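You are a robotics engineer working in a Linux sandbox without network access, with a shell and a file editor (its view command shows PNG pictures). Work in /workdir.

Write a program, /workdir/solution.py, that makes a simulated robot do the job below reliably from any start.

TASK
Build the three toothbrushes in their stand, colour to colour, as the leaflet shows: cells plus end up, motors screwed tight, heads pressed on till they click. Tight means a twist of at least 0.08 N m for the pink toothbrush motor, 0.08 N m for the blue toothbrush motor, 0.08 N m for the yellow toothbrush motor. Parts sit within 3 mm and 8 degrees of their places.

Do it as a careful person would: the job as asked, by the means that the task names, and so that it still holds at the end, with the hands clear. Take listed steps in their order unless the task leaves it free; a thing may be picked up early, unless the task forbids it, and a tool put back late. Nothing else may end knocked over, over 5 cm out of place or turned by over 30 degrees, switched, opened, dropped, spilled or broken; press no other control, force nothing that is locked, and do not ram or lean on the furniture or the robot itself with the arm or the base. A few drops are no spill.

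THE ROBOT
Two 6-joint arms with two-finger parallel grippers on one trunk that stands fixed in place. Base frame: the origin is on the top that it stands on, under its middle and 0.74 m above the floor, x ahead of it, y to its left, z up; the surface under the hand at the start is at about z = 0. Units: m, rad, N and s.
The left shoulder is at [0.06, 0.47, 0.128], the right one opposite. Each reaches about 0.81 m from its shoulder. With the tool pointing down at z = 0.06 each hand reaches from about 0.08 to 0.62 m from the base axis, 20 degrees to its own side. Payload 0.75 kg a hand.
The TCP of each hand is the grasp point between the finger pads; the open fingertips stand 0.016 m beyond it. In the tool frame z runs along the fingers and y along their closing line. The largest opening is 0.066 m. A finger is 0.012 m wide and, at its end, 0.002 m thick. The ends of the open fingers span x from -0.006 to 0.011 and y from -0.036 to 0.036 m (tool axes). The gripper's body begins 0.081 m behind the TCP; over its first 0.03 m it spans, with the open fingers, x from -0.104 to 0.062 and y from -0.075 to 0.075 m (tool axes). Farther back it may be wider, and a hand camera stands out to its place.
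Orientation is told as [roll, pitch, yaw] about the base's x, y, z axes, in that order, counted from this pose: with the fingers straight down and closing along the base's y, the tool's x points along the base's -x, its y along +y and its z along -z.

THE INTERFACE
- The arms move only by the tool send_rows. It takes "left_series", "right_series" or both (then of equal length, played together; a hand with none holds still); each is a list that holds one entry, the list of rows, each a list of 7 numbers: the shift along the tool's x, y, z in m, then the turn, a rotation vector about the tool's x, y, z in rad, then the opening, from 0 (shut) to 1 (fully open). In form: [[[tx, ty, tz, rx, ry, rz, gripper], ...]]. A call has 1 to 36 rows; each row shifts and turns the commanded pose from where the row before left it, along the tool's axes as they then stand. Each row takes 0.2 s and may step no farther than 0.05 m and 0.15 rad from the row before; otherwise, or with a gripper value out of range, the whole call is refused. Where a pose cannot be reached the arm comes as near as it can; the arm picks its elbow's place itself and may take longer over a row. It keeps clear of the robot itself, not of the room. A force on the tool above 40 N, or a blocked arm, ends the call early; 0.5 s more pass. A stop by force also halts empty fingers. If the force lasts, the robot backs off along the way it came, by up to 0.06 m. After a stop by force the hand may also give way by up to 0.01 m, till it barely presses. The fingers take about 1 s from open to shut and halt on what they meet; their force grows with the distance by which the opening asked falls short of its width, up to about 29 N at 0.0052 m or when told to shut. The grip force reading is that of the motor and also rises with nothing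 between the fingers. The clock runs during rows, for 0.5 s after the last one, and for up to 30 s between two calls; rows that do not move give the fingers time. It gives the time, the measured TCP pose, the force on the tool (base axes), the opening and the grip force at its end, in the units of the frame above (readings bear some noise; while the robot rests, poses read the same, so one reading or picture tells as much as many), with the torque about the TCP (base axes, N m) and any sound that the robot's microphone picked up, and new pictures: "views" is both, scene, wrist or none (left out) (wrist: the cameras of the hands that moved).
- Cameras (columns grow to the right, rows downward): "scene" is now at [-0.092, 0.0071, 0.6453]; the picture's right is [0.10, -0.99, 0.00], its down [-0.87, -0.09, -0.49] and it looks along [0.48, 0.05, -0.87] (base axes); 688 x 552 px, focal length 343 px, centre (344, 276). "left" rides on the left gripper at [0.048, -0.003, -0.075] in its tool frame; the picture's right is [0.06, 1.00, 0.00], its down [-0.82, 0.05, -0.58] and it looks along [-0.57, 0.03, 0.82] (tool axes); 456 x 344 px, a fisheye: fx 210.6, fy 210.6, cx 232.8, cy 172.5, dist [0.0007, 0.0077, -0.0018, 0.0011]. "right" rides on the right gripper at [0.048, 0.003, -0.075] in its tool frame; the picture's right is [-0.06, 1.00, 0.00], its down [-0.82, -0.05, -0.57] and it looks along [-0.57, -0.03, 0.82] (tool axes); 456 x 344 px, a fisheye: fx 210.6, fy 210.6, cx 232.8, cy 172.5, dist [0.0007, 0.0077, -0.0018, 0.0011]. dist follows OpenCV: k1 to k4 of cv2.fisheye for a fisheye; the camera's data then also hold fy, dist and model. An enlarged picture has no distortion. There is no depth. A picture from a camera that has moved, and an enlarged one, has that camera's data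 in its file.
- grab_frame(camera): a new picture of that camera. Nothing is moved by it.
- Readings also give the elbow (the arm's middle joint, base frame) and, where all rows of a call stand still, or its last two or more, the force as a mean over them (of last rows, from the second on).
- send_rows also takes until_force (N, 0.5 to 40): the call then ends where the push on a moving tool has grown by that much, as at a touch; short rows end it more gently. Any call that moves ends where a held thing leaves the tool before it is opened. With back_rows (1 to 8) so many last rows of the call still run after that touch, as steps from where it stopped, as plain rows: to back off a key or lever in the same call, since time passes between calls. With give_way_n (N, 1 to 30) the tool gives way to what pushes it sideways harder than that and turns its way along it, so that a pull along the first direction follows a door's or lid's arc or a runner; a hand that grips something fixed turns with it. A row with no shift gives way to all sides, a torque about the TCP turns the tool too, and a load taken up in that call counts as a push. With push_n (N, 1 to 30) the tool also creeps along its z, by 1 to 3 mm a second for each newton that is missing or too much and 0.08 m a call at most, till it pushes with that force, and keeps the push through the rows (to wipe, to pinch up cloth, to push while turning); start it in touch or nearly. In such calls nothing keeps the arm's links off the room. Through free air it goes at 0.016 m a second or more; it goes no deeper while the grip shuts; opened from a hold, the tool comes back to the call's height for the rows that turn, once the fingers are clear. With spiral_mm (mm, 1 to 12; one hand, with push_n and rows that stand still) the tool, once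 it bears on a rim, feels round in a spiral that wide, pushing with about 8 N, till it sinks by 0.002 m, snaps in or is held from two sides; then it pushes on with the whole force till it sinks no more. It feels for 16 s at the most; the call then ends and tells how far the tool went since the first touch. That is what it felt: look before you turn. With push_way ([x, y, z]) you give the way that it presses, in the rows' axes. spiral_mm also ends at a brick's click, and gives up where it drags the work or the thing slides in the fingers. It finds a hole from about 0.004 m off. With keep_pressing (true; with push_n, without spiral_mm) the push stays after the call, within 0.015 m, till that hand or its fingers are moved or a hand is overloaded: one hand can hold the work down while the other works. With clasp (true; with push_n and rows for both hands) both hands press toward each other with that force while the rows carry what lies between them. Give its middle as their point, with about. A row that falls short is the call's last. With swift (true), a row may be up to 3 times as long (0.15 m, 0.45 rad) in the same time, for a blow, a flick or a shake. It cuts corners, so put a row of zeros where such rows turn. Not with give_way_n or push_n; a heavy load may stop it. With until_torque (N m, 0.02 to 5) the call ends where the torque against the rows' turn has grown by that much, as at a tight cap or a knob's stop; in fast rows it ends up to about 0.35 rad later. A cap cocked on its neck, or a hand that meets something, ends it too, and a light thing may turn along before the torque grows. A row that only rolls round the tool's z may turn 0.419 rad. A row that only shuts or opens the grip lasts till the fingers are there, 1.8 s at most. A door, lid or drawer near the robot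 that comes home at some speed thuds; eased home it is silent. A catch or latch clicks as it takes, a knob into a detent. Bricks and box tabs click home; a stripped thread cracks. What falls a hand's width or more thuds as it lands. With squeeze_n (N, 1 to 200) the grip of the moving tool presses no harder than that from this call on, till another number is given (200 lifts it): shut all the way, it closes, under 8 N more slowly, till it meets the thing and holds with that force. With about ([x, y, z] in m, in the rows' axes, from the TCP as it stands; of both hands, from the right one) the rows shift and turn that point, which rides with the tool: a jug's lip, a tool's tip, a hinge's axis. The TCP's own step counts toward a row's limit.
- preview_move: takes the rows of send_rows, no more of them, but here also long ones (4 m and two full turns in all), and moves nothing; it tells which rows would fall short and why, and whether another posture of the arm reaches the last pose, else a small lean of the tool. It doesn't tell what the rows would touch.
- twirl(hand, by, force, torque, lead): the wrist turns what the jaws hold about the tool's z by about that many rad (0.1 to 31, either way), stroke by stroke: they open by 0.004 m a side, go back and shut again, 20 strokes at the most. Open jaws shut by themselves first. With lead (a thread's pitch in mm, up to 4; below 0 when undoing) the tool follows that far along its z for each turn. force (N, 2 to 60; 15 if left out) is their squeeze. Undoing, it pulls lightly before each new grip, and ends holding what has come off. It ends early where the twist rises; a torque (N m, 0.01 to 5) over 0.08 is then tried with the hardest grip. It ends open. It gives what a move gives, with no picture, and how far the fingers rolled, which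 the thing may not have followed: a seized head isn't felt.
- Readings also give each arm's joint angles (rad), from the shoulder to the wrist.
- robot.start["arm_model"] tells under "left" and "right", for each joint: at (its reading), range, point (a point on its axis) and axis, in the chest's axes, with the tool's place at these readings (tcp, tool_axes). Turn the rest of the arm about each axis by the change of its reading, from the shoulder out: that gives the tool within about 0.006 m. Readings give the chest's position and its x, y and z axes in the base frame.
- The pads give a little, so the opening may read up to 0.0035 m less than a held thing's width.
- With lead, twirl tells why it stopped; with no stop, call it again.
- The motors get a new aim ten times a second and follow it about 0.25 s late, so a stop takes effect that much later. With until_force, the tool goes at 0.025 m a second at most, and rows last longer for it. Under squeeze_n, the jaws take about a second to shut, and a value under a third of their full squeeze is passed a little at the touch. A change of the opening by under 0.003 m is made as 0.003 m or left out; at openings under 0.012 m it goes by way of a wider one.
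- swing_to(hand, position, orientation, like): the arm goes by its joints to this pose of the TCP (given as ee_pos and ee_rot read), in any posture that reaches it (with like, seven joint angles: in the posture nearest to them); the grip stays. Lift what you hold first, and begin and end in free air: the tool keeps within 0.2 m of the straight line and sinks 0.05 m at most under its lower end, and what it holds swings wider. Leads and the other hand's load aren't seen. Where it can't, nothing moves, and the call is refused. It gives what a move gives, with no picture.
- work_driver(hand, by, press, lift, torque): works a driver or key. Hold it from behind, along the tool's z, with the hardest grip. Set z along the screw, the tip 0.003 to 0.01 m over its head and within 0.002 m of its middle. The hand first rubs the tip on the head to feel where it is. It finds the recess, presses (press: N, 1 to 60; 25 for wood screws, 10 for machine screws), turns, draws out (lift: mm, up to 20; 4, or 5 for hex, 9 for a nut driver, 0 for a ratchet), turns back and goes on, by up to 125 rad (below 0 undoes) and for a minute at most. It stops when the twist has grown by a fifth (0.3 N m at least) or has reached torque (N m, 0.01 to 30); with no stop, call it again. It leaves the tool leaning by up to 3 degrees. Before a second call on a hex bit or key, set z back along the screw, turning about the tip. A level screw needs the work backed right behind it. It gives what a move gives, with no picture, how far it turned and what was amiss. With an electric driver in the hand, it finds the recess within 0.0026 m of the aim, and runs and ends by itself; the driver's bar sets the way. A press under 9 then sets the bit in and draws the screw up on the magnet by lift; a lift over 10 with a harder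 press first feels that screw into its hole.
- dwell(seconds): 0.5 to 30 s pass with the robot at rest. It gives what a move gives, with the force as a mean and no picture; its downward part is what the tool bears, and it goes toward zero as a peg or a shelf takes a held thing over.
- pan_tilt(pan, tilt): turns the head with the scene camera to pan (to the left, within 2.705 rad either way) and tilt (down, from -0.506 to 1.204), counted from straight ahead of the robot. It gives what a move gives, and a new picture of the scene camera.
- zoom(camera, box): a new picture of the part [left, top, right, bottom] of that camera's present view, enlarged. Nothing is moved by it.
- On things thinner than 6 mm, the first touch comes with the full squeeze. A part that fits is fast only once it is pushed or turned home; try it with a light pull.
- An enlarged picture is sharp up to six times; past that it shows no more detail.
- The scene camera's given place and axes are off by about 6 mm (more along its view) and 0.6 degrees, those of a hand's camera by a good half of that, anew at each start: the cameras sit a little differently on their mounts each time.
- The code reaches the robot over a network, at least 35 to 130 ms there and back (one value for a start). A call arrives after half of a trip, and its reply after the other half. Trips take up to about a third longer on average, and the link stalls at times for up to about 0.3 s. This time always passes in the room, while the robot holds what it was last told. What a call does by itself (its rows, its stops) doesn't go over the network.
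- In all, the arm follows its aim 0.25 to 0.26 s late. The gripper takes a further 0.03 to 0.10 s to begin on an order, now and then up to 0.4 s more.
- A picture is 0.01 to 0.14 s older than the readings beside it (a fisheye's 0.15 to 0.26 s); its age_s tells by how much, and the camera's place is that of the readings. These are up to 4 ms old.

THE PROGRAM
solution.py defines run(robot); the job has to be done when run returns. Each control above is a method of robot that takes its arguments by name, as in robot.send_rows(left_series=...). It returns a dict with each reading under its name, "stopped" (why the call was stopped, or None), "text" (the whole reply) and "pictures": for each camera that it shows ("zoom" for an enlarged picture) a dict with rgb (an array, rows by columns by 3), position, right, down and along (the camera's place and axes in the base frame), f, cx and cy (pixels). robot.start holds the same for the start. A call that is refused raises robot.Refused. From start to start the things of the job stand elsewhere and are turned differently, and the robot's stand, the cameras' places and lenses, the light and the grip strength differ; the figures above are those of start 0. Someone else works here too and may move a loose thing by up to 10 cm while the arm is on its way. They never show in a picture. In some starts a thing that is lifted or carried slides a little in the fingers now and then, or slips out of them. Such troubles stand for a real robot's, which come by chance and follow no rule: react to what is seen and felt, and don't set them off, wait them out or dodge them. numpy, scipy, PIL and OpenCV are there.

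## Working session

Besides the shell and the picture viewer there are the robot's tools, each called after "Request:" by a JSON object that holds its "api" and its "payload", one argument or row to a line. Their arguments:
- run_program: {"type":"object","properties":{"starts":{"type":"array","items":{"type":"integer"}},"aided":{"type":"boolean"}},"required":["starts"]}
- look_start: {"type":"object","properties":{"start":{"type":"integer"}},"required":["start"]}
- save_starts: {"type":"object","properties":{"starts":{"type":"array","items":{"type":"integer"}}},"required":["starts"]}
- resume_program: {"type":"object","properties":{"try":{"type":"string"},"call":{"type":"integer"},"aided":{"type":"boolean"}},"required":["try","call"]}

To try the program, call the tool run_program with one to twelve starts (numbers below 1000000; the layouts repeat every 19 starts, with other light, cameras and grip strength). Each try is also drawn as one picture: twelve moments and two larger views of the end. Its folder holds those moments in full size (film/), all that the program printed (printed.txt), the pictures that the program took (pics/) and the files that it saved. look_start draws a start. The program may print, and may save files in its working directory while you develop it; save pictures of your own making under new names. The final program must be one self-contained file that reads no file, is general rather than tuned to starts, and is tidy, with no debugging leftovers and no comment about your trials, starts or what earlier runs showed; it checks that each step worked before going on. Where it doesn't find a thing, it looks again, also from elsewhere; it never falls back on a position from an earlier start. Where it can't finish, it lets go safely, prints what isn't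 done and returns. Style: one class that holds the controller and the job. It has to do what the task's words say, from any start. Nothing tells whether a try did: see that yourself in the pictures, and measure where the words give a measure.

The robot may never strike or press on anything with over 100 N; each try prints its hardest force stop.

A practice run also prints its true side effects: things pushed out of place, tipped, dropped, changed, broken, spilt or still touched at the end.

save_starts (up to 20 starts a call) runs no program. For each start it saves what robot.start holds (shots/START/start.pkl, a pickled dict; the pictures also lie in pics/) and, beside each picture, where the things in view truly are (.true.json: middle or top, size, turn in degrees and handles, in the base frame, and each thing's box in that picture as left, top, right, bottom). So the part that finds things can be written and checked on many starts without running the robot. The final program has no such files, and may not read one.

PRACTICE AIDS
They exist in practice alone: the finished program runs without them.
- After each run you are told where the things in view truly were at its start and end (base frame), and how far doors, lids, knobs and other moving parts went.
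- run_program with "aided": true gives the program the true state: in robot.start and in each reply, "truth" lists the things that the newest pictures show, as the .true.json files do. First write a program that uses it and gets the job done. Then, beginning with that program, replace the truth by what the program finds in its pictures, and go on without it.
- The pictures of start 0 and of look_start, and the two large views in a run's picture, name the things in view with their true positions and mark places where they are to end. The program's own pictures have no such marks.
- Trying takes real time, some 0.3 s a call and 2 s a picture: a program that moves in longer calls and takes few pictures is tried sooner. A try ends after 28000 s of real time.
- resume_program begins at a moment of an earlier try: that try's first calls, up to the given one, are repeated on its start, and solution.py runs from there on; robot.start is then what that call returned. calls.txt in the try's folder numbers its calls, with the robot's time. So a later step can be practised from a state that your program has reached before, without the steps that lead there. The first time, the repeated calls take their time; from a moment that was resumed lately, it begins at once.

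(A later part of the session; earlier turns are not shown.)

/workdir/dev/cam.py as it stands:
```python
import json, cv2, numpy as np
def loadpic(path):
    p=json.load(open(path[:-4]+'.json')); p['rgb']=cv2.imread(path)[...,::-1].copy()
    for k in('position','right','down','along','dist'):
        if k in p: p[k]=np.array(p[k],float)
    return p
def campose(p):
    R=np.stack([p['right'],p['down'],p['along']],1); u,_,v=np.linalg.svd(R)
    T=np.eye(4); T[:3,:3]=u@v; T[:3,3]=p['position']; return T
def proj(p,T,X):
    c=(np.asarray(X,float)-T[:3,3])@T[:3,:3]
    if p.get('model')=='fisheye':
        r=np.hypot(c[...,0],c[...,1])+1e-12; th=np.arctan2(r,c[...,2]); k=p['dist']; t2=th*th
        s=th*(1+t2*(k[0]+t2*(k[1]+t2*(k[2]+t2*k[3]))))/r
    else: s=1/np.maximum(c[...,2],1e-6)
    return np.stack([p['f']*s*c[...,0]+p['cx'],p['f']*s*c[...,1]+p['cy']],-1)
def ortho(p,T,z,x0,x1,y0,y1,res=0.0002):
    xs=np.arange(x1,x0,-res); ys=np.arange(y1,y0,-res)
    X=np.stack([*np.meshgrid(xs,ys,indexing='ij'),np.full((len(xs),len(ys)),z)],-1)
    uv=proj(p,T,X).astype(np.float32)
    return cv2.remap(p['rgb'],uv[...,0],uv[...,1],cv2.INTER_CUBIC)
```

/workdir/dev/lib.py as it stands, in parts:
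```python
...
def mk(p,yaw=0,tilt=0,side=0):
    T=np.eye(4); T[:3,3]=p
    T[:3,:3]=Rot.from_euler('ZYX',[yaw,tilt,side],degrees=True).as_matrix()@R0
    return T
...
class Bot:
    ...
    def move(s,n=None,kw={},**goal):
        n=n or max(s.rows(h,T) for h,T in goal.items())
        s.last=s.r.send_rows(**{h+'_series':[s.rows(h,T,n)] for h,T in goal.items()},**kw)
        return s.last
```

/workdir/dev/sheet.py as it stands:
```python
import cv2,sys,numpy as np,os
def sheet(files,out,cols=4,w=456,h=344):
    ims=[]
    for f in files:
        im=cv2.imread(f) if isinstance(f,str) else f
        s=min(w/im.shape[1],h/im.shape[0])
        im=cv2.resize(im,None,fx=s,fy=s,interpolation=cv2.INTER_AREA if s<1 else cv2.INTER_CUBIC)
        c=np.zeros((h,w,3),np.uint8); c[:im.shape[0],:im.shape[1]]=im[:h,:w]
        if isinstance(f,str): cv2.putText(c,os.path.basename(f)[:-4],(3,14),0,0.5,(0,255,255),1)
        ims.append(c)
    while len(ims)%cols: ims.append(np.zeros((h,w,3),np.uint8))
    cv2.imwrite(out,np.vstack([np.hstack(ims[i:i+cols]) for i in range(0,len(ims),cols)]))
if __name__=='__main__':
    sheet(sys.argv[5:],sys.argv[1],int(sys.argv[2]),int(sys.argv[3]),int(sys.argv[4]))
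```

View /workdir/v/a.png

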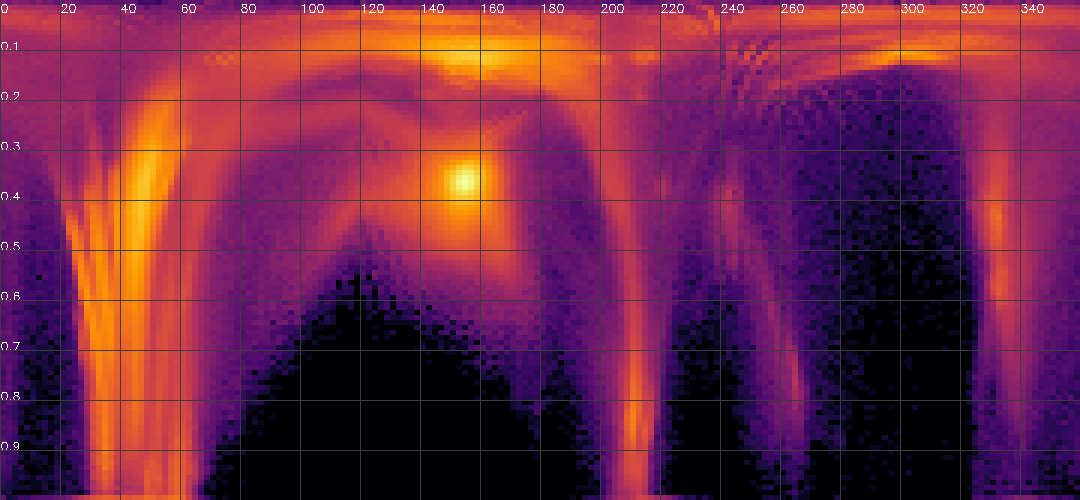

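```bash
cd /workdir; cat > dev/vis.py <<'E'
import cv2
import numpy as np
from scipy.spatial import ConvexHull
from scipy.spatial.transform import Rotation

PINK, BLUE, YELLOW, PURPLE, WHITE, BLACK, GREEN, WOOD = range(8)
OTHER = -1


def frame(position=(0, 0, 0), rotation=None):
    T = np.eye(4)
    T[:3, 3] = position
    if rotation is not None:
        T[:3, :3] = rotation
    return T


def rotation(vector):
    return cv2.Rodrigues(np.asarray(vector, float))[0]


def rotation_vector(R):
    return Rotation.from_matrix(R).as_rotvec()


def inverse(T):
    return frame(-T[:3, :3].T @ T[:3, 3], T[:3, :3].T)


def apply(T, points):
    return np.asarray(points, float) @ T[:3, :3].T + T[:3, 3]


def unit(v):
    v = np.asarray(v, float)
    return v / np.maximum(np.linalg.norm(v, axis=-1, keepdims=True), 1e-12)


def nudged(T, step):
    """T shifted by step[:3] and turned about its own origin by step[3:], both in the outer axes."""
    return frame(T[:3, 3] + step[:3], rotation(step[3:]) @ T[:3, :3])


def offset(T, reference):
    """The step that takes reference to T."""
    return np.r_[T[:3, 3] - reference[:3, 3], rotation_vector(T[:3, :3] @ reference[:3, :3].T)]


def ramp(x, zero, one):
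    return np.clip((x - zero) / (one - zero), 0, 1)


def colour_shares(rgb):
    h, s, v = cv2.split(cv2.cvtColor(rgb, cv2.COLOR_RGB2HSV))
    h = np.where(h < 12, h + 360, h)

    def hue(a, b, c, d):
        return np.minimum(ramp(h, a, b), ramp(h, d, c))
    lit = ramp(v, 0.10, 0.18)
    return np.dstack([
        hue(298, 315, 352, 365) * ramp(s, 0.15, 0.28) * lit,
        hue(188, 198, 224, 236) * ramp(s, 0.25, 0.42) * lit,
        hue(41, 47, 66, 80) * ramp(s, 0.42, 0.62) * lit,
        hue(232, 244, 285, 300) * ramp(s, 0.22, 0.38) * lit,
        ramp(s, 0.27, 0.15) * ramp(v, 0.26, 0.38),
        ramp(v, 0.33, 0.22) * ramp(s * v, 0.11, 0.06),
        hue(85, 110, 178, 192) * ramp(s, 0.10, 0.2) * ramp(v, 0.06, 0.12),
        hue(12, 22, 42, 48) * ramp(s, 0.18, 0.3) * lit]).astype(np.float32)


class Solid:
    def __init__(self, points, colour):
        points = np.asarray(points, float)
        hull = ConvexHull(points)
        self.colour = colour
        self.points = points[hull.vertices]
        self.centre = (self.points.max(0) + self.points.min(0)) / 2
        self.radius = np.linalg.norm(self.points - self.centre, axis=1).max()
        self.planes, face = np.unique(hull.equations.round(6), axis=0, return_inverse=True)
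        face = face.ravel()
        edges = [(*np.delete(hull.simplices[i], k), face[i], face[j])
                 for i, row in enumerate(hull.neighbors) for k, j in enumerate(row) if i < j and face[i] != face[j]]
        edges = np.array(edges)
        self.ends = points[edges[:, :2]]
        self.faces = edges[:, 2:]

    def outline(self, eye):
        front = self.planes[:, :3] @ eye + self.planes[:, 3] > 0
        return self.ends[front[self.faces[:, 0]] != front[self.faces[:, 1]]]

    def hides(self, eye, points, slack=0.0006):
        rays = points - eye
        length = np.linalg.norm(rays, axis=1)
        hidden = np.zeros(len(points), bool)
        near = np.linalg.norm(np.cross(rays, self.centre - eye), axis=1) < self.radius * length
        if near.any():
            start = self.planes[:, :3] @ eye + self.planes[:, 3] + slack / 2
            slope = rays[near] @ self.planes[:, :3].T
            with np.errstate(divide='ignore', invalid='ignore'):
                t = -start / slope
            enter = np.where(slope < 0, t, 0).max(1)
            leave = np.where(slope >= 0, t, np.inf).min(1)
            hidden[near] = (enter < leave) & (enter < 1 - slack / length[near])
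        return hidden


def lathe(profile, colour, at=(0, 0), sides=20):
    a = np.arange(sides) * 2 * np.pi / sides
    return Solid([(at[0] + r * np.cos(t), at[1] + r * np.sin(t), z) for r, z in profile for t in a], colour)


def block(x, y, z, colour, bevel=0.0):
    corners = np.array([(a, b, c) for a in x for b in y for c in z])
    if not bevel:
        return Solid(corners, colour)
    inward = np.sign(corners.mean(0) - corners) * bevel
    return Solid(np.vstack([corners + inward * (1 - e) for e in np.eye(3)]), colour)


class Mark:
    def __init__(self, corners, facing, colour, beyond=OTHER):
        corners = np.asarray(corners, float)
        self.ends = np.stack([corners, np.roll(corners, -1, 0)], 1)
        self.centre = corners.mean(0)
        self.facing = np.array(facing, float)
        self.colour, self.beyond = colour, beyond

    def outline(self, eye):
        return self.ends if unit(eye - self.centre) @ self.facing > 0.2 else self.ends[:0]


def patch(x, y, z, colour, beyond=OTHER):
    return Mark([(x[0], y[0], z), (x[1], y[0], z), (x[1], y[1], z), (x[0], y[1], z)], (0, 0, 1), colour, beyond)


class View:
    def __init__(self, picture, gains):
        self.f, self.centre = picture['f'], np.array([picture['cx'], picture['cy']]) + View.SHIFT
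        self.dist = picture['dist'] if picture.get('model') == 'fisheye' else None
        u, _, v = np.linalg.svd(np.column_stack([picture['right'], picture['down'], picture['along']]))
        self.told = frame(picture['position'], u @ v)
        self.pose = self.told
        self.rgb = cv2.GaussianBlur(picture['rgb'].astype(np.float32) * np.float32(gains / 255), (0, 0), 0.6)
        self.shares = colour_shares(self.rgb)
        self.size = np.array(self.rgb.shape[1::-1])
    SHIFT = -0.5

    def pixels(self, local):
        x, y, z = local[..., 0], local[..., 1], local[..., 2]
        if self.dist is None:
            scale = 1 / np.maximum(z, 1e-4)
        else:
            r = np.hypot(x, y) + 1e-12
            angle = np.minimum(np.arctan2(r, z), 1.45)
            a2, k = angle ** 2, self.dist
            scale = angle * (1 + a2 * (k[0] + a2 * (k[1] + a2 * (k[2] + a2 * k[3])))) / r
        return self.f * scale[..., None] * local[..., :2] + self.centre

    def project(self, points):
        return self.pixels(apply(inverse(self.pose), points))

    def covers(self, pixels, margin=3):
        inside = np.all((pixels > margin) & (pixels < self.size - 1 - margin), axis=-1)
        if self.dist is not None:
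            inside &= np.linalg.norm(pixels - self.centre, axis=-1) < 1.08 * self.f
        return inside

    def outline(self, shapes, to_camera, covers=(), spacing=5):
        """Visible points on the shapes' outlines."""
        eye = inverse(to_camera)[:3, 3]
        rows = []
        for number, shape in enumerate(shapes):
            ends = shape.outline(eye)
            if not len(ends):
                continue
            along = ends[:, 1] - ends[:, 0]
            span = np.linalg.norm(np.cross(unit(ends[:, 0] - eye), unit(ends[:, 1] - eye)), axis=1)
            total = np.r_[0, np.cumsum(span * self.f / spacing)]
            at = np.arange(0.5, total[-1], max(1, total[-1] / 160))
            edge = np.searchsorted(total, at) - 1
            points = ends[edge, 0] + along[edge] * ((at - total[edge]) / np.diff(total)[edge])[:, None]
            outward = unit(np.cross(points - eye, along[edge]))
            outward *= np.sign(np.sum(outward * (points - shape.centre), axis=1))[:, None]
            tags = np.tile([shape.colour, getattr(shape, 'beyond', OTHER), number], (len(points), 1))
            rows.append(np.hstack([points, outward, tags]))
        rows = np.vstack(rows + [np.zeros((0, 9))])
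        rows = rows[self.covers(self.pixels(apply(to_camera, rows[:, :3])))]
        for solids, cover_to_camera in covers:
            T = inverse(cover_to_camera)
            points = apply(T @ to_camera, rows[:, :3])
            hidden = np.zeros(len(rows), bool)
            for solid in solids:
                hidden |= solid.hides(T[:3, 3], points)
            rows = rows[~hidden]
        return rows

    def edges(self, rows, to_camera, reach):
        """Searches across each outline point for its edge; gives the pixels, their normals and a quality."""
        local = apply(to_camera, rows[:, :3])
        outward = rows[:, 3:6] @ to_camera[:3, :3].T
        at = self.pixels(local)
        tangent = unit(self.pixels(local + 1e-5 * np.cross(unit(local), outward)) - at)
        normal = tangent[:, ::-1] * [1, -1]
        normal *= np.sign(np.sum(normal * (self.pixels(local + 1e-5 * outward) - at), axis=1))[:, None]
        pad = 3
        steps = np.arange(-reach - pad, reach + pad + 1)
        grid = (at[:, None] + steps[:, None] * normal[:, None]).astype(np.float32)
        side = tangent[:, None].astype(np.float32)
        rgb = sum(cv2.remap(self.rgb, grid + k * side, None, cv2.INTER_LINEAR, borderMode=cv2.BORDER_REPLICATE)
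                  for k in (-1, 0, 1)) / 3
        shares = colour_shares(rgb)
        index = np.arange(len(rows))
        colour, beyond = rows[:, 6].astype(int), rows[:, 7].astype(int)
        own = shares[index, :, colour]
        far = np.where((beyond >= 0)[:, None], shares[index, :, beyond], 1 - own)
        n = 2 * reach + 1
        slope = np.linalg.norm(rgb[:, 2:] - rgb[:, :-2], axis=2)
        peak = slope[:, pad - 1:pad - 1 + n]
        before, after = slope[:, pad - 2:pad - 2 + n], slope[:, pad:pad + n]
        inner = np.maximum(own[:, :n], own[:, 1:n + 1])
        outer = np.maximum(far[:, 2 * pad:], far[:, 2 * pad - 1:-1])
        quality = inner * outer * ramp(peak, 0.02, 0.12) * (peak >= before) * (peak >= after)
        quality *= self.covers(grid[:, pad:pad + n], 2)
        best = np.argmax(quality * (0.3 + peak) * np.exp(-0.5 * (steps[pad:-pad] / reach) ** 2), axis=1)
        a, b, c = before[index, best], peak[index, best], after[index, best]
        shift = best - reach + np.clip(0.5 * (a - c) / np.minimum(a - 2 * b + c, -1e-6), -0.5, 0.5)
        return at + shift[:, None] * normal, normal, quality[index, best]


def fit(sights, start, prior, weight, reaches=(12, 6, 3, 2), spacing=5):
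    """sights: (view, shapes, place, covers); place(pose) gives the shapes' frame in the camera's."""
    pose = start
    for reach in reaches:
        found = []
        total = 0
        for view, shapes, place, covers in sights:
            rows = view.outline(shapes, place(pose), covers(pose), spacing)
            total += len(rows)
            if len(rows):
                pixels, normal, quality = view.edges(rows, place(pose), reach)
                good = quality > 0.2
                found.append((view, place, rows[good], pixels[good], normal[good], quality[good]))

        def errors(T):
            return np.concatenate([np.sum((v.pixels(apply(p(T), r[:, :3])) - x) * n, axis=1) for v, p, r, x, n, _ in found] + [[]])
        quality = np.concatenate([f[5] for f in found] + [[]])
        for scale in (reach * 0.6, reach * 0.3, max(reach * 0.15, 0.5)):
            e = errors(pose)
            J = np.column_stack([(errors(nudged(pose, 1e-5 * d)) - e) / 1e-5 for d in np.eye(6)])
            w = quality / (1 + (e / scale) ** 2) ** 2 / max(scale, 1.0) ** 2
            H = J.T @ (J * w[:, None])
            pose = nudged(pose, -np.linalg.solve(H + weight, J.T @ (w * e) + weight @ offset(pose, prior)))
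    e = errors(pose)
    return pose, dict(H=H, e=e, found=found, total=total, hits=int(np.sum(np.abs(e) < 1)))


def board_model(g):
    sol = [block((-0.03, 0.03), (-0.094, 0.094), (0.014, 0.05), WHITE, g['bevel'])]
    for y in (0.135, 0.191, 0.247):
        sol.append(block((0.06 - g['nx'], 0.06 + g['nx']), (y - g['ny'], y + g['ny']), (0.014, g['nz']), BLACK))
        sol.append(lathe([(g['cr'], 0.014), (g['cr'], g['cz'])], BLACK, (-0.03, y)))
        sol.append(lathe([(g['pr'], 0.014), (g['pr'], g['pz'])], BLACK, (0.06, -y)))
    marks = [patch((-g['mx'], g['mx']), (-g['my'], g['my']), g['mz'], GREEN, WOOD)]
    for c, y in zip((PINK, BLUE, YELLOW), (0.062, 0, -0.062)):
        marks.append(patch((g['l0'], g['l1']), (y - g['lw'], y + g['lw']), 0.05, c, WHITE))
        marks.append(Mark([(-0.03, y - g['fw'], g['f0']), (-0.03, y + g['fw'], g['f0']), (-0.03, y + g['fw'], g['f1']), (-0.03, y - g['fw'], g['f1'])], (-1, 0, 0), c, WHITE))
    for s in sol:
        s.beyond = GREEN
    return sol, marks


G = dict(bevel=0.0006, nx=0.0155, ny=0.017, nz=0.024, cr=0.0105, cz=0.034, pr=0.0085, pz=0.024, mx=0.093, my=0.2775, mz=0.014,
         l0=-0.0265, l1=-0.0155, lw=0.013, fw=0.018, f0=0.023, f1=0.045)


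def white_gains(rgb):
    hsv = cv2.cvtColor(rgb, cv2.COLOR_RGB2HSV)
    pale = rgb[(hsv[..., 1] < 55) & (hsv[..., 2] > 130) & (hsv[..., 2] < 245)]
    white = np.median(pale, axis=0) if len(pale) > 200 else np.ones(3)
    return white.mean() / white


def draw(view, info, scale=2, rows=None):
    im = cv2.resize((np.clip(view.rgb, 0, 1) * 255).astype(np.uint8)[..., ::-1], None, fx=scale, fy=scale, interpolation=cv2.INTER_CUBIC).copy()
    k = 0
    for v, p, r, x, n, q in info['found']:
        e = info['e'][k:k + len(r)]; k += len(r)
        if v is not view: continue
        for xi, ni, ei in zip(x, n, e):
            c = (0, 255, 0) if abs(ei) < 0.5 else (0, 255, 255) if abs(ei) < 1 else (0, 0, 255)
            cv2.circle(im, tuple(((xi + ni * ei + 0.5) * scale).astype(int)), 1, c, -1)
    return im
E
cat > dev/t1.py <<'E'
import sys; sys.path.insert(0,'/workdir/dev')
from vis import *
from cam import loadpic
from sheet import sheet
import glob,time,pickle
np.set_printoptions(precision=2,suppress=True,linewidth=200)
sol,marks=board_model(G)
out={}
ims=[]
for run,(x0,y0) in {'006_start0':(0.231,0.02),'006_start2':(0.181,-0.03),'006_start15':(0.281,0.07)}.items():
    B=frame((x0,y0,0))
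    for h in ('left','right'):
        gains=white_gains(loadpic(f'runs/{run}/pics/000_{h}.png')['rgb'])
        for f in sorted(glob.glob(f'runs/{run}/pics/*_{h}.png'))[1:]:
            v=View(loadpic(f),gains); t=time.time()
            place=lambda T:inverse(T)@B
            T,info=fit([(v,sol+marks,place,lambda T:[(sol[:1],place(T))])],v.told,v.told,np.diag([1/0.02**2]*3+[1/0.1**2]*3),(24,16,10,6,3,2,2))
            d=offset(T,v.told)
            print(f[-20:],d[:3]*1000,np.degrees(d[3:]),info['hits'],info['total'],'rms %.2f'%(1.48*np.median(abs(info['e']))),'%.2fs'%(time.time()-t))
            out[f]=T
            ims.append(draw(v,info))
pickle.dump(out,open('v/poses.pkl','wb'))
sheet([ims[i] for i in (0,2,4,30,45,60)],'v/a.png',2,912,688)
E
python3 dev/t1.py
```

```text
t0/pics/002_left.png [-0.49  5.68  8.69] [-1.67  1.19 -0.52] 144 293 rms 0.35 0.03s
t0/pics/004_left.png [ 6.46 12.48  8.71] [-1.68  1.8  -0.52] 147 349 rms 0.27 0.03s
t0/pics/005_left.png [ 3.25 12.51 10.97] [-1.53  1.73 -0.66] 152 375 rms 0.26 0.03s
t0/pics/008_left.png [ 1.49 -3.53  6.44] [-1.49  1.84  1.31] 178 314 rms 0.24 0.03s
t0/pics/009_left.png [ 0.7  -3.51  4.3 ] [-1.45  2.45  0.43] 191 266 rms 0.22 0.03s
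t0/pics/011_left.png [1.78 1.03 7.65] [-0.01  1.21 -0.86] 158 193 rms 0.18 0.03s
t0/pics/014_left.png [-1.83  3.3   6.64] [-0.9   1.08 -0.04] 112 172 rms 0.18 0.03s
t0/pics/015_left.png [ 0.7  -3.    2.61] [-3.54  1.69  0.34] 165 279 rms 0.24 0.03s
t0/pics/016_left.png [0.85 1.77 3.16] [-1.48  2.72  0.61] 138 263 rms 0.18 0.03s
t0/pics/018_left.png [3.81 1.26 6.15] [-1.66  1.87 -2.59] 163 327 rms 0.27 0.03s
t0/pics/019_left.png [4.18 3.88 7.07] [-1.63  1.85 -2.22] 154 355 rms 0.33 0.03s
t0/pics/020_left.png [3.44 4.41 7.74] [-1.35  1.83 -2.01] 145 286 rms 0.13 0.03s
t0/pics/022_left.png [ 3.15 -1.56  7.53] [-1.43  1.77  0.87] 156 355 rms 0.31 0.03s
t0/pics/023_left.png [  1.87 -11.62   3.85] [-1.78  1.28 -1.04] 127 312 rms 0.56 0.03s
0/pics/026_right.png [  4.87 -18.81  14.24] [0.37 2.99 0.6 ] 130 215 rms 0.27 0.03s
0/pics/028_right.png [ 13.32 -23.9    6.98] [0.34 2.99 0.46] 151 313 rms 0.34 0.03s
0/pics/029_right.png [ 11.4  -21.82  10.76] [0.27 3.04 0.79] 156 368 rms 0.28 0.03s
0/pics/031_right.png [ 8.79 -0.5   5.95] [ 0.04  3.05 -1.88] 164 333 rms 0.24 0.03s
0/pics/033_right.png [7.4  3.1  1.78] [ 0.46  3.5  -1.68] 176 280 rms 0.24 0.03s
0/pics/035_right.png [ 9.12 -0.    9.74] [-3.38  2.6   1.21] 158 245 rms 0.23 0.03s
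0/pics/037_right.png [13.18 -6.71  6.23] [-1.44  2.94  0.66] 103 220 rms 0.15 0.03s
0/pics/038_right.png [ 7.71  0.98 -0.94] [ 3.31  2.61 -0.75] 148 261 rms 0.26 0.03s
0/pics/039_right.png [ 6.58 -1.5   0.59] [0.49 3.69 0.62] 102 270 rms 0.24 0.03s
0/pics/041_right.png [12.   -6.22  4.51] [0.43 3.21 3.89] 139 303 rms 0.21 0.03s
0/pics/042_right.png [  9.26 -10.07   5.52] [0.14 3.06 3.36] 153 326 rms 0.33 0.03s
0/pics/043_right.png [  6.31 -10.86   4.57] [-0.15  3.28  3.17] 156 224 rms 0.21 0.03s
0/pics/045_right.png [ 8.71 -2.62  6.36] [ 0.05  2.98 -1.75] 153 321 rms 0.32 0.03s
0/pics/046_right.png [ 7.37 11.13  3.27] [0.42 2.72 0.98] 122 247 rms 0.28 0.03s
t2/pics/002_left.png [ 0.64 12.74  9.3 ] [-1.14  3.32  0.42] 136 287 rms 0.58 0.03s
t2/pics/004_left.png [ 6.32 15.8   6.83] [-1.01  3.5   0.36] 168 346 rms 0.27 0.03s
t2/pics/005_left.png [ 6.22 15.61  8.84] [-0.89  3.53 -0.  ] 162 374 rms 0.27 0.03s
t2/pics/008_left.png [3.63 0.1  4.3 ] [-0.6   3.47  1.97] 169 324 rms 0.30 0.03s
t2/pics/009_left.png [ 2.54 -1.65  0.88] [-1.1   3.72  2.16] 167 272 rms 0.21 0.03s
t2/pics/011_left.png [3.48 1.5  5.67] [0.75 2.68 0.7 ] 145 198 rms 0.21 0.03s
t2/pics/014_left.png [2.83 5.88 2.37] [-0.1   2.57  1.35] 105 178 rms 0.18 0.03s
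t2/pics/015_left.png [ 2.78 -2.52 -0.86] [-3.26  3.11  1.27] 148 283 rms 0.36 0.03s
t2/pics/016_left.png [ 1.85  5.11 -0.8 ] [-1.38  4.08  2.26] 120 263 rms 0.21 0.03s
t2/pics/018_left.png [3.82 3.05 4.38] [-1.05  3.55 -0.39] 156 331 rms 0.30 0.03s
t2/pics/019_left.png [3.68 7.   5.94] [-0.99  3.53 -1.52] 163 353 rms 0.24 0.03s
t2/pics/020_left.png [3.35 6.51 5.  ] [-1.    3.76 -0.33] 163 287 rms 0.16 0.03s
t2/pics/022_left.png [3.42 2.21 5.53] [-0.85  3.46  1.67] 183 354 rms 0.31 0.03s
t2/pics/023_left.png [  3.44 -12.02   5.19] [-0.71  3.54  0.15] 126 307 rms 0.58 0.03s
2/pics/025_right.png [-0.47 -2.92 13.09] [ 0.9   2.22 -1.27] 136 234 rms 0.29 0.03s
2/pics/028_right.png [  7.13 -11.53   7.48] [ 0.51  2.53 -1.77] 148 311 rms 0.38 0.03s
2/pics/029_right.png [  5.67 -11.84   8.59] [ 0.72  2.45 -1.63] 158 371 rms 0.33 0.04s
2/pics/031_right.png [1.31 1.67 5.2 ] [ 0.72  2.5  -3.13] 161 328 rms 0.24 0.03s
2/pics/032_right.png [0.43 1.79 2.73] [ 0.96  3.13 -3.2 ] 171 280 rms 0.24 0.03s
2/pics/035_right.png [ 1.46 -0.81  6.98] [-1.33  2.96 -1.11] 158 240 rms 0.29 0.03s
2/pics/037_right.png [ 4.21 -5.52  4.16] [ 0.04  3.99 -0.96] 134 215 rms 0.21 0.03s
2/pics/038_right.png [1.19 0.45 1.15] [ 2.77  2.67 -2.48] 148 263 rms 0.34 0.03s
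2/pics/039_right.png [ 0.61 -7.84  1.61] [ 1.03  3.59 -3.59] 96 270 rms 0.24 0.03s
2/pics/041_right.png [ 3.87 -1.93  4.47] [0.86 2.71 0.63] 126 304 rms 0.25 0.03s
2/pics/042_right.png [ 5.01 -2.27  5.69] [ 0.66  2.59 -0.09] 153 326 rms 0.35 0.03s
2/pics/043_right.png [ 5.27 -4.46  5.37] [0.45 2.75 0.37] 138 225 rms 0.18 0.03s
2/pics/045_right.png [3.86 0.95 5.94] [ 0.64  2.37 -2.88] 158 323 rms 0.31 0.03s
2/pics/046_right.png [ 3.65 10.89  4.68] [ 0.7   2.27 -1.49] 134 243 rms 0.30 0.03s
15/pics/002_left.png [-6.05  5.32 15.69] [-3.55  1.49  0.66] 171 298 rms 0.40 0.03s
15/pics/004_left.png [ 1.26 19.02  7.49] [-3.25  2.26  1.02] 179 348 rms 0.31 0.03s
15/pics/005_left.png [-1.28 19.97 10.96] [-3.07  2.34  0.99] 197 407 rms 0.31 0.03s
15/pics/007_left.png [-4.14 -1.86  4.52] [-3.07  2.54  3.39] 176 315 rms 0.26 0.03s
15/pics/009_left.png [-3.34 -3.16  0.23] [-3.1   2.85  3.3 ] 169 266 rms 0.16 0.03s
15/pics/011_left.png [0.02 1.3  7.28] [0.25 1.62 0.99] 137 193 rms 0.14 0.03s
15/pics/013_left.png [0.66 6.24 6.09] [-1.84  2.89  0.84] 103 177 rms 0.12 0.03s
15/pics/014_left.png [-4.66 -3.82 -2.46] [-6.11  1.49  2.65] 157 276 rms 0.28 0.03s
15/pics/015_left.png [-1.38  4.25  1.06] [-2.56  2.94  3.1 ] 114 257 rms 0.14 0.03s
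15/pics/017_left.png [-0.83  2.68  3.42] [-3.34  2.43 -1.97] 176 330 rms 0.25 0.03s
15/pics/018_left.png [-2.5   4.02  6.34] [-3.25  2.21 -2.34] 192 357 rms 0.28 0.03s
15/pics/019_left.png [-2.43  2.9   7.6 ] [-3.04  2.35 -1.54] 171 298 rms 0.17 0.03s
15/pics/021_left.png [-2.33 -4.59  6.92] [-2.98  2.37  3.61] 188 356 rms 0.28 0.03s
15/pics/022_left.png [ 5.03 29.18  9.94] [-2.06  3.54  0.15] 76 290 rms 0.55 0.03s
5/pics/024_right.png [ 0.85 -9.96 -0.87] [-3.92 -3.01  4.46] 89 178 rms 0.29 0.03s
5/pics/027_right.png [  4.34 -10.69  -4.24] [-3.35 -3.25  3.71] 168 310 rms 0.37 0.03s
5/pics/028_right.png [ -4.    -0.88 -12.23] [-4.24 -2.68  2.38] 216 422 rms 0.44 0.03s
5/pics/030_right.png [-0.96  3.11 -2.77] [-3.08 -3.52  2.18] 149 338 rms 0.22 0.03s
5/pics/031_right.png [ 2.82  3.23 -0.08] [-2.85 -3.08  3.  ] 177 286 rms 0.21 0.03s
5/pics/034_right.png [ 5.2  -0.85 -3.63] [-3.56 -4.17  5.4 ] 166 255 rms 0.23 0.03s
5/pics/036_right.png [ 3.24 -2.19 -3.07] [-4.22 -4.08  5.86] 140 242 rms 0.26 0.03s
5/pics/037_right.png [ 6.3   1.32 -0.99] [-1.34 -3.33  3.84] 156 267 rms 0.21 0.03s
5/pics/038_right.png [ 7.65 -2.66  1.7 ] [-2.6  -2.64  2.41] 105 279 rms 0.20 0.03s
5/pics/040_right.png [ 3.45 -1.16 -1.42] [-3.4  -3.29  6.71] 105 299 rms 0.22 0.03s
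5/pics/041_right.png [ 1.44 -0.23 -5.24] [-3.43 -3.19  5.59] 166 313 rms 0.37 0.03s
5/pics/042_right.png [ 0.34  4.14 -6.51] [-3.62 -2.98  5.2 ] 124 204 rms 0.22 0.03s
5/pics/044_right.png [ 1.05  4.45 -4.95] [-3.27 -3.2   2.63] 168 309 rms 0.33 0.03s
5/pics/045_right.png [ 1.07 12.31 -5.85] [-3.7  -3.03  4.93] 109 217 rms 0.25 0.03s
```

View /workdir/v/a.png

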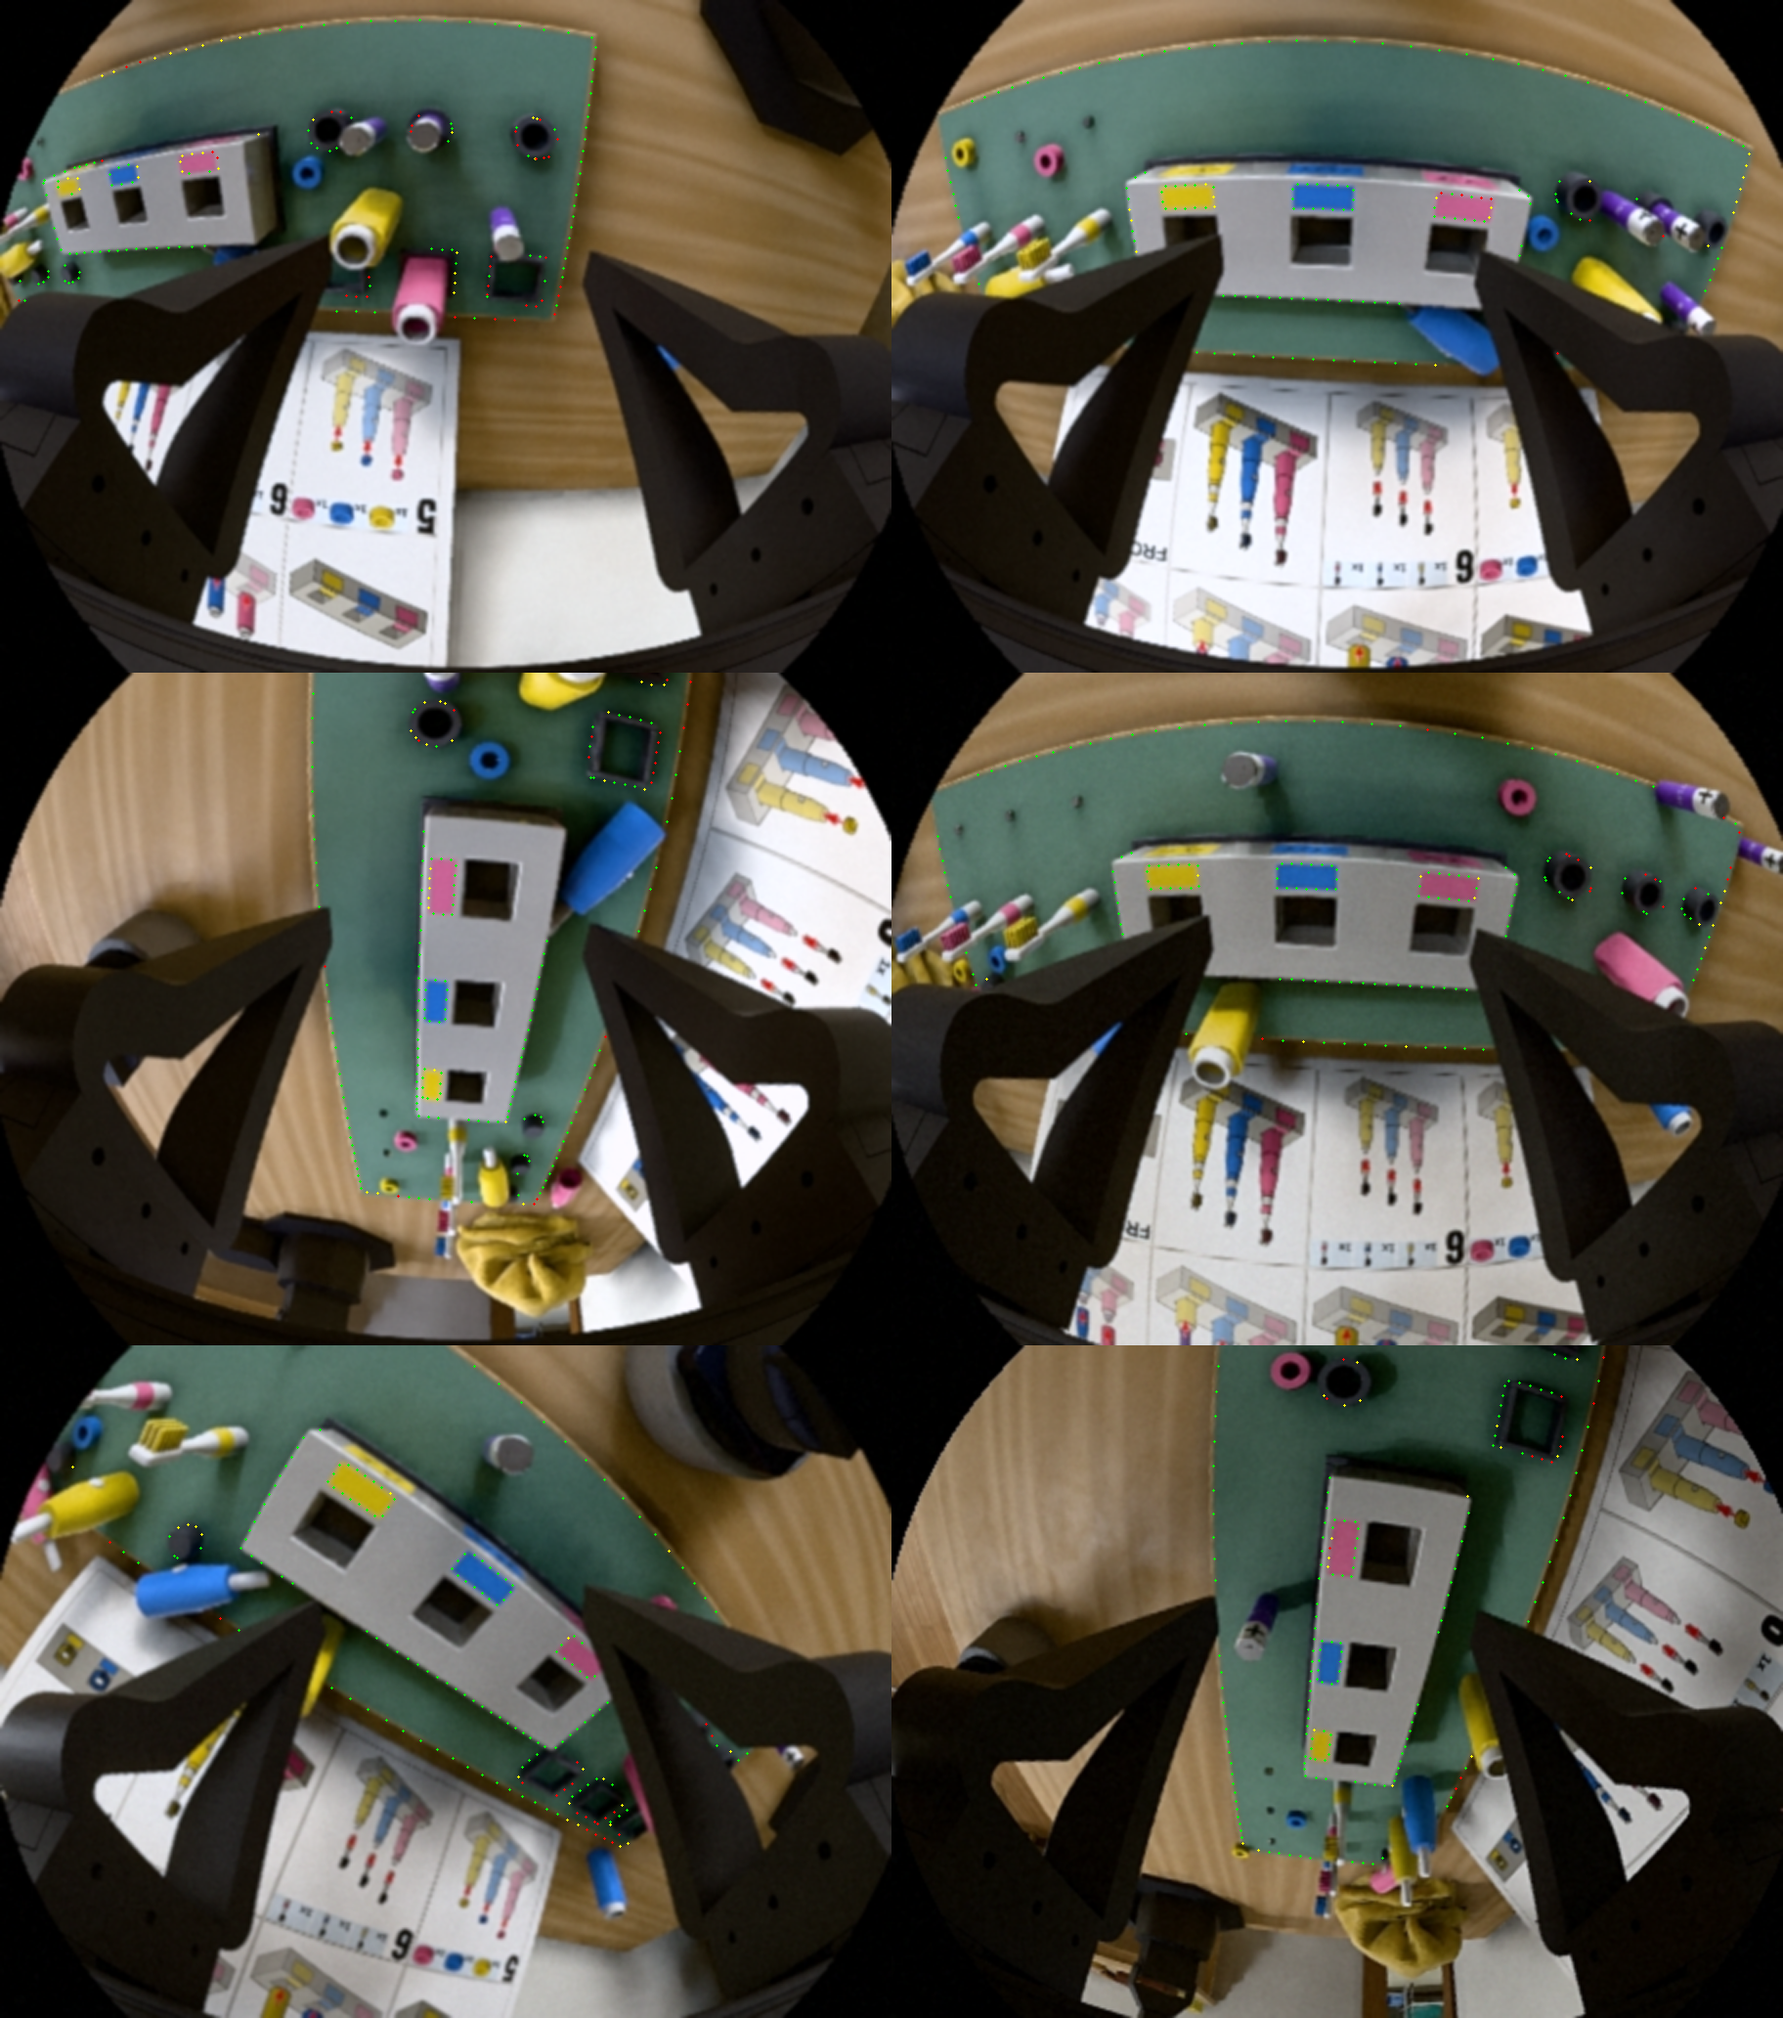

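```bash
cd /workdir
cat > solution.py <<'E'
import sys; sys.path.insert(0,'/workdir/dev')
from lib import *
def run(robot):
    b=Bot(robot); t0=time.time()
    hd=[t for t in robot.start['truth'] if 'pink bristled' in t['name']][0]['centre']
    x0,y0=hd[0]+0.002,hd[1]+0.191
    b.move(left=mk([x0-0.02,0.3,0.22]),right=mk([x0-0.02,-0.25,0.22]))
    rng=np.random.default_rng(int(x0*1000+y0*7000+1000))
    def go(h,T,still=3):
        n=b.rows(h,T); rows=b.rows(h,T,n)+[[0,0,0,0,0,0,b.grip[h]]]*still
        r=b.last=b.r.send_rows(**{h+'_series':[rows]},views='wrist')
        if r['stopped']: print(h,r['stopped'])
    for h,sg in (('left',1),('right',-1)):
        A=mk([x0-0.02,y0+sg*0.09,0.15],-45*sg)
        go(h,A,2); b.r.grab_frame(camera=h); b.r.dwell(seconds=1); b.r.grab_frame(camera=h)
        for d in ([0.02,0,0,0],[-0.02,0,0,0],[0,0,0.02,0],[0,0,-0.02,0],[0,0,0,20],[0,0,0,-20]):
            b.move(**{h:mk(A[:3,3]+d[:3],-45*sg+d[3])}); go(h,A)
        for i in range(16):
            tilt=rng.choice([0,0,-25,-45,20]); yaw=rng.uniform(-130,10) if tilt==0 else rng.uniform(-110,-60)
            go(h,mk([x0+rng.uniform(-0.06,0.0),y0+sg*rng.uniform(0.03 if tilt<=0 else 0.12,0.24),rng.uniform(0.13,0.2)],sg*yaw,tilt))
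        T=mk([x0+0.0,y0+sg*0.1,0.17],0,-25)
        go(h,T)
        for g in (1,0.6,0.3,0):
            b.grip[h]=g; go(h,T,5); b.r.zoom(camera=h,box=[140,60,330,200])
        b.grip[h]=1
        b.move(**{h:mk([0.2,sg*0.33,0.25])})
    print('T1',time.time()-t0,b.last['t'])
E
```

```text
(no output)
```

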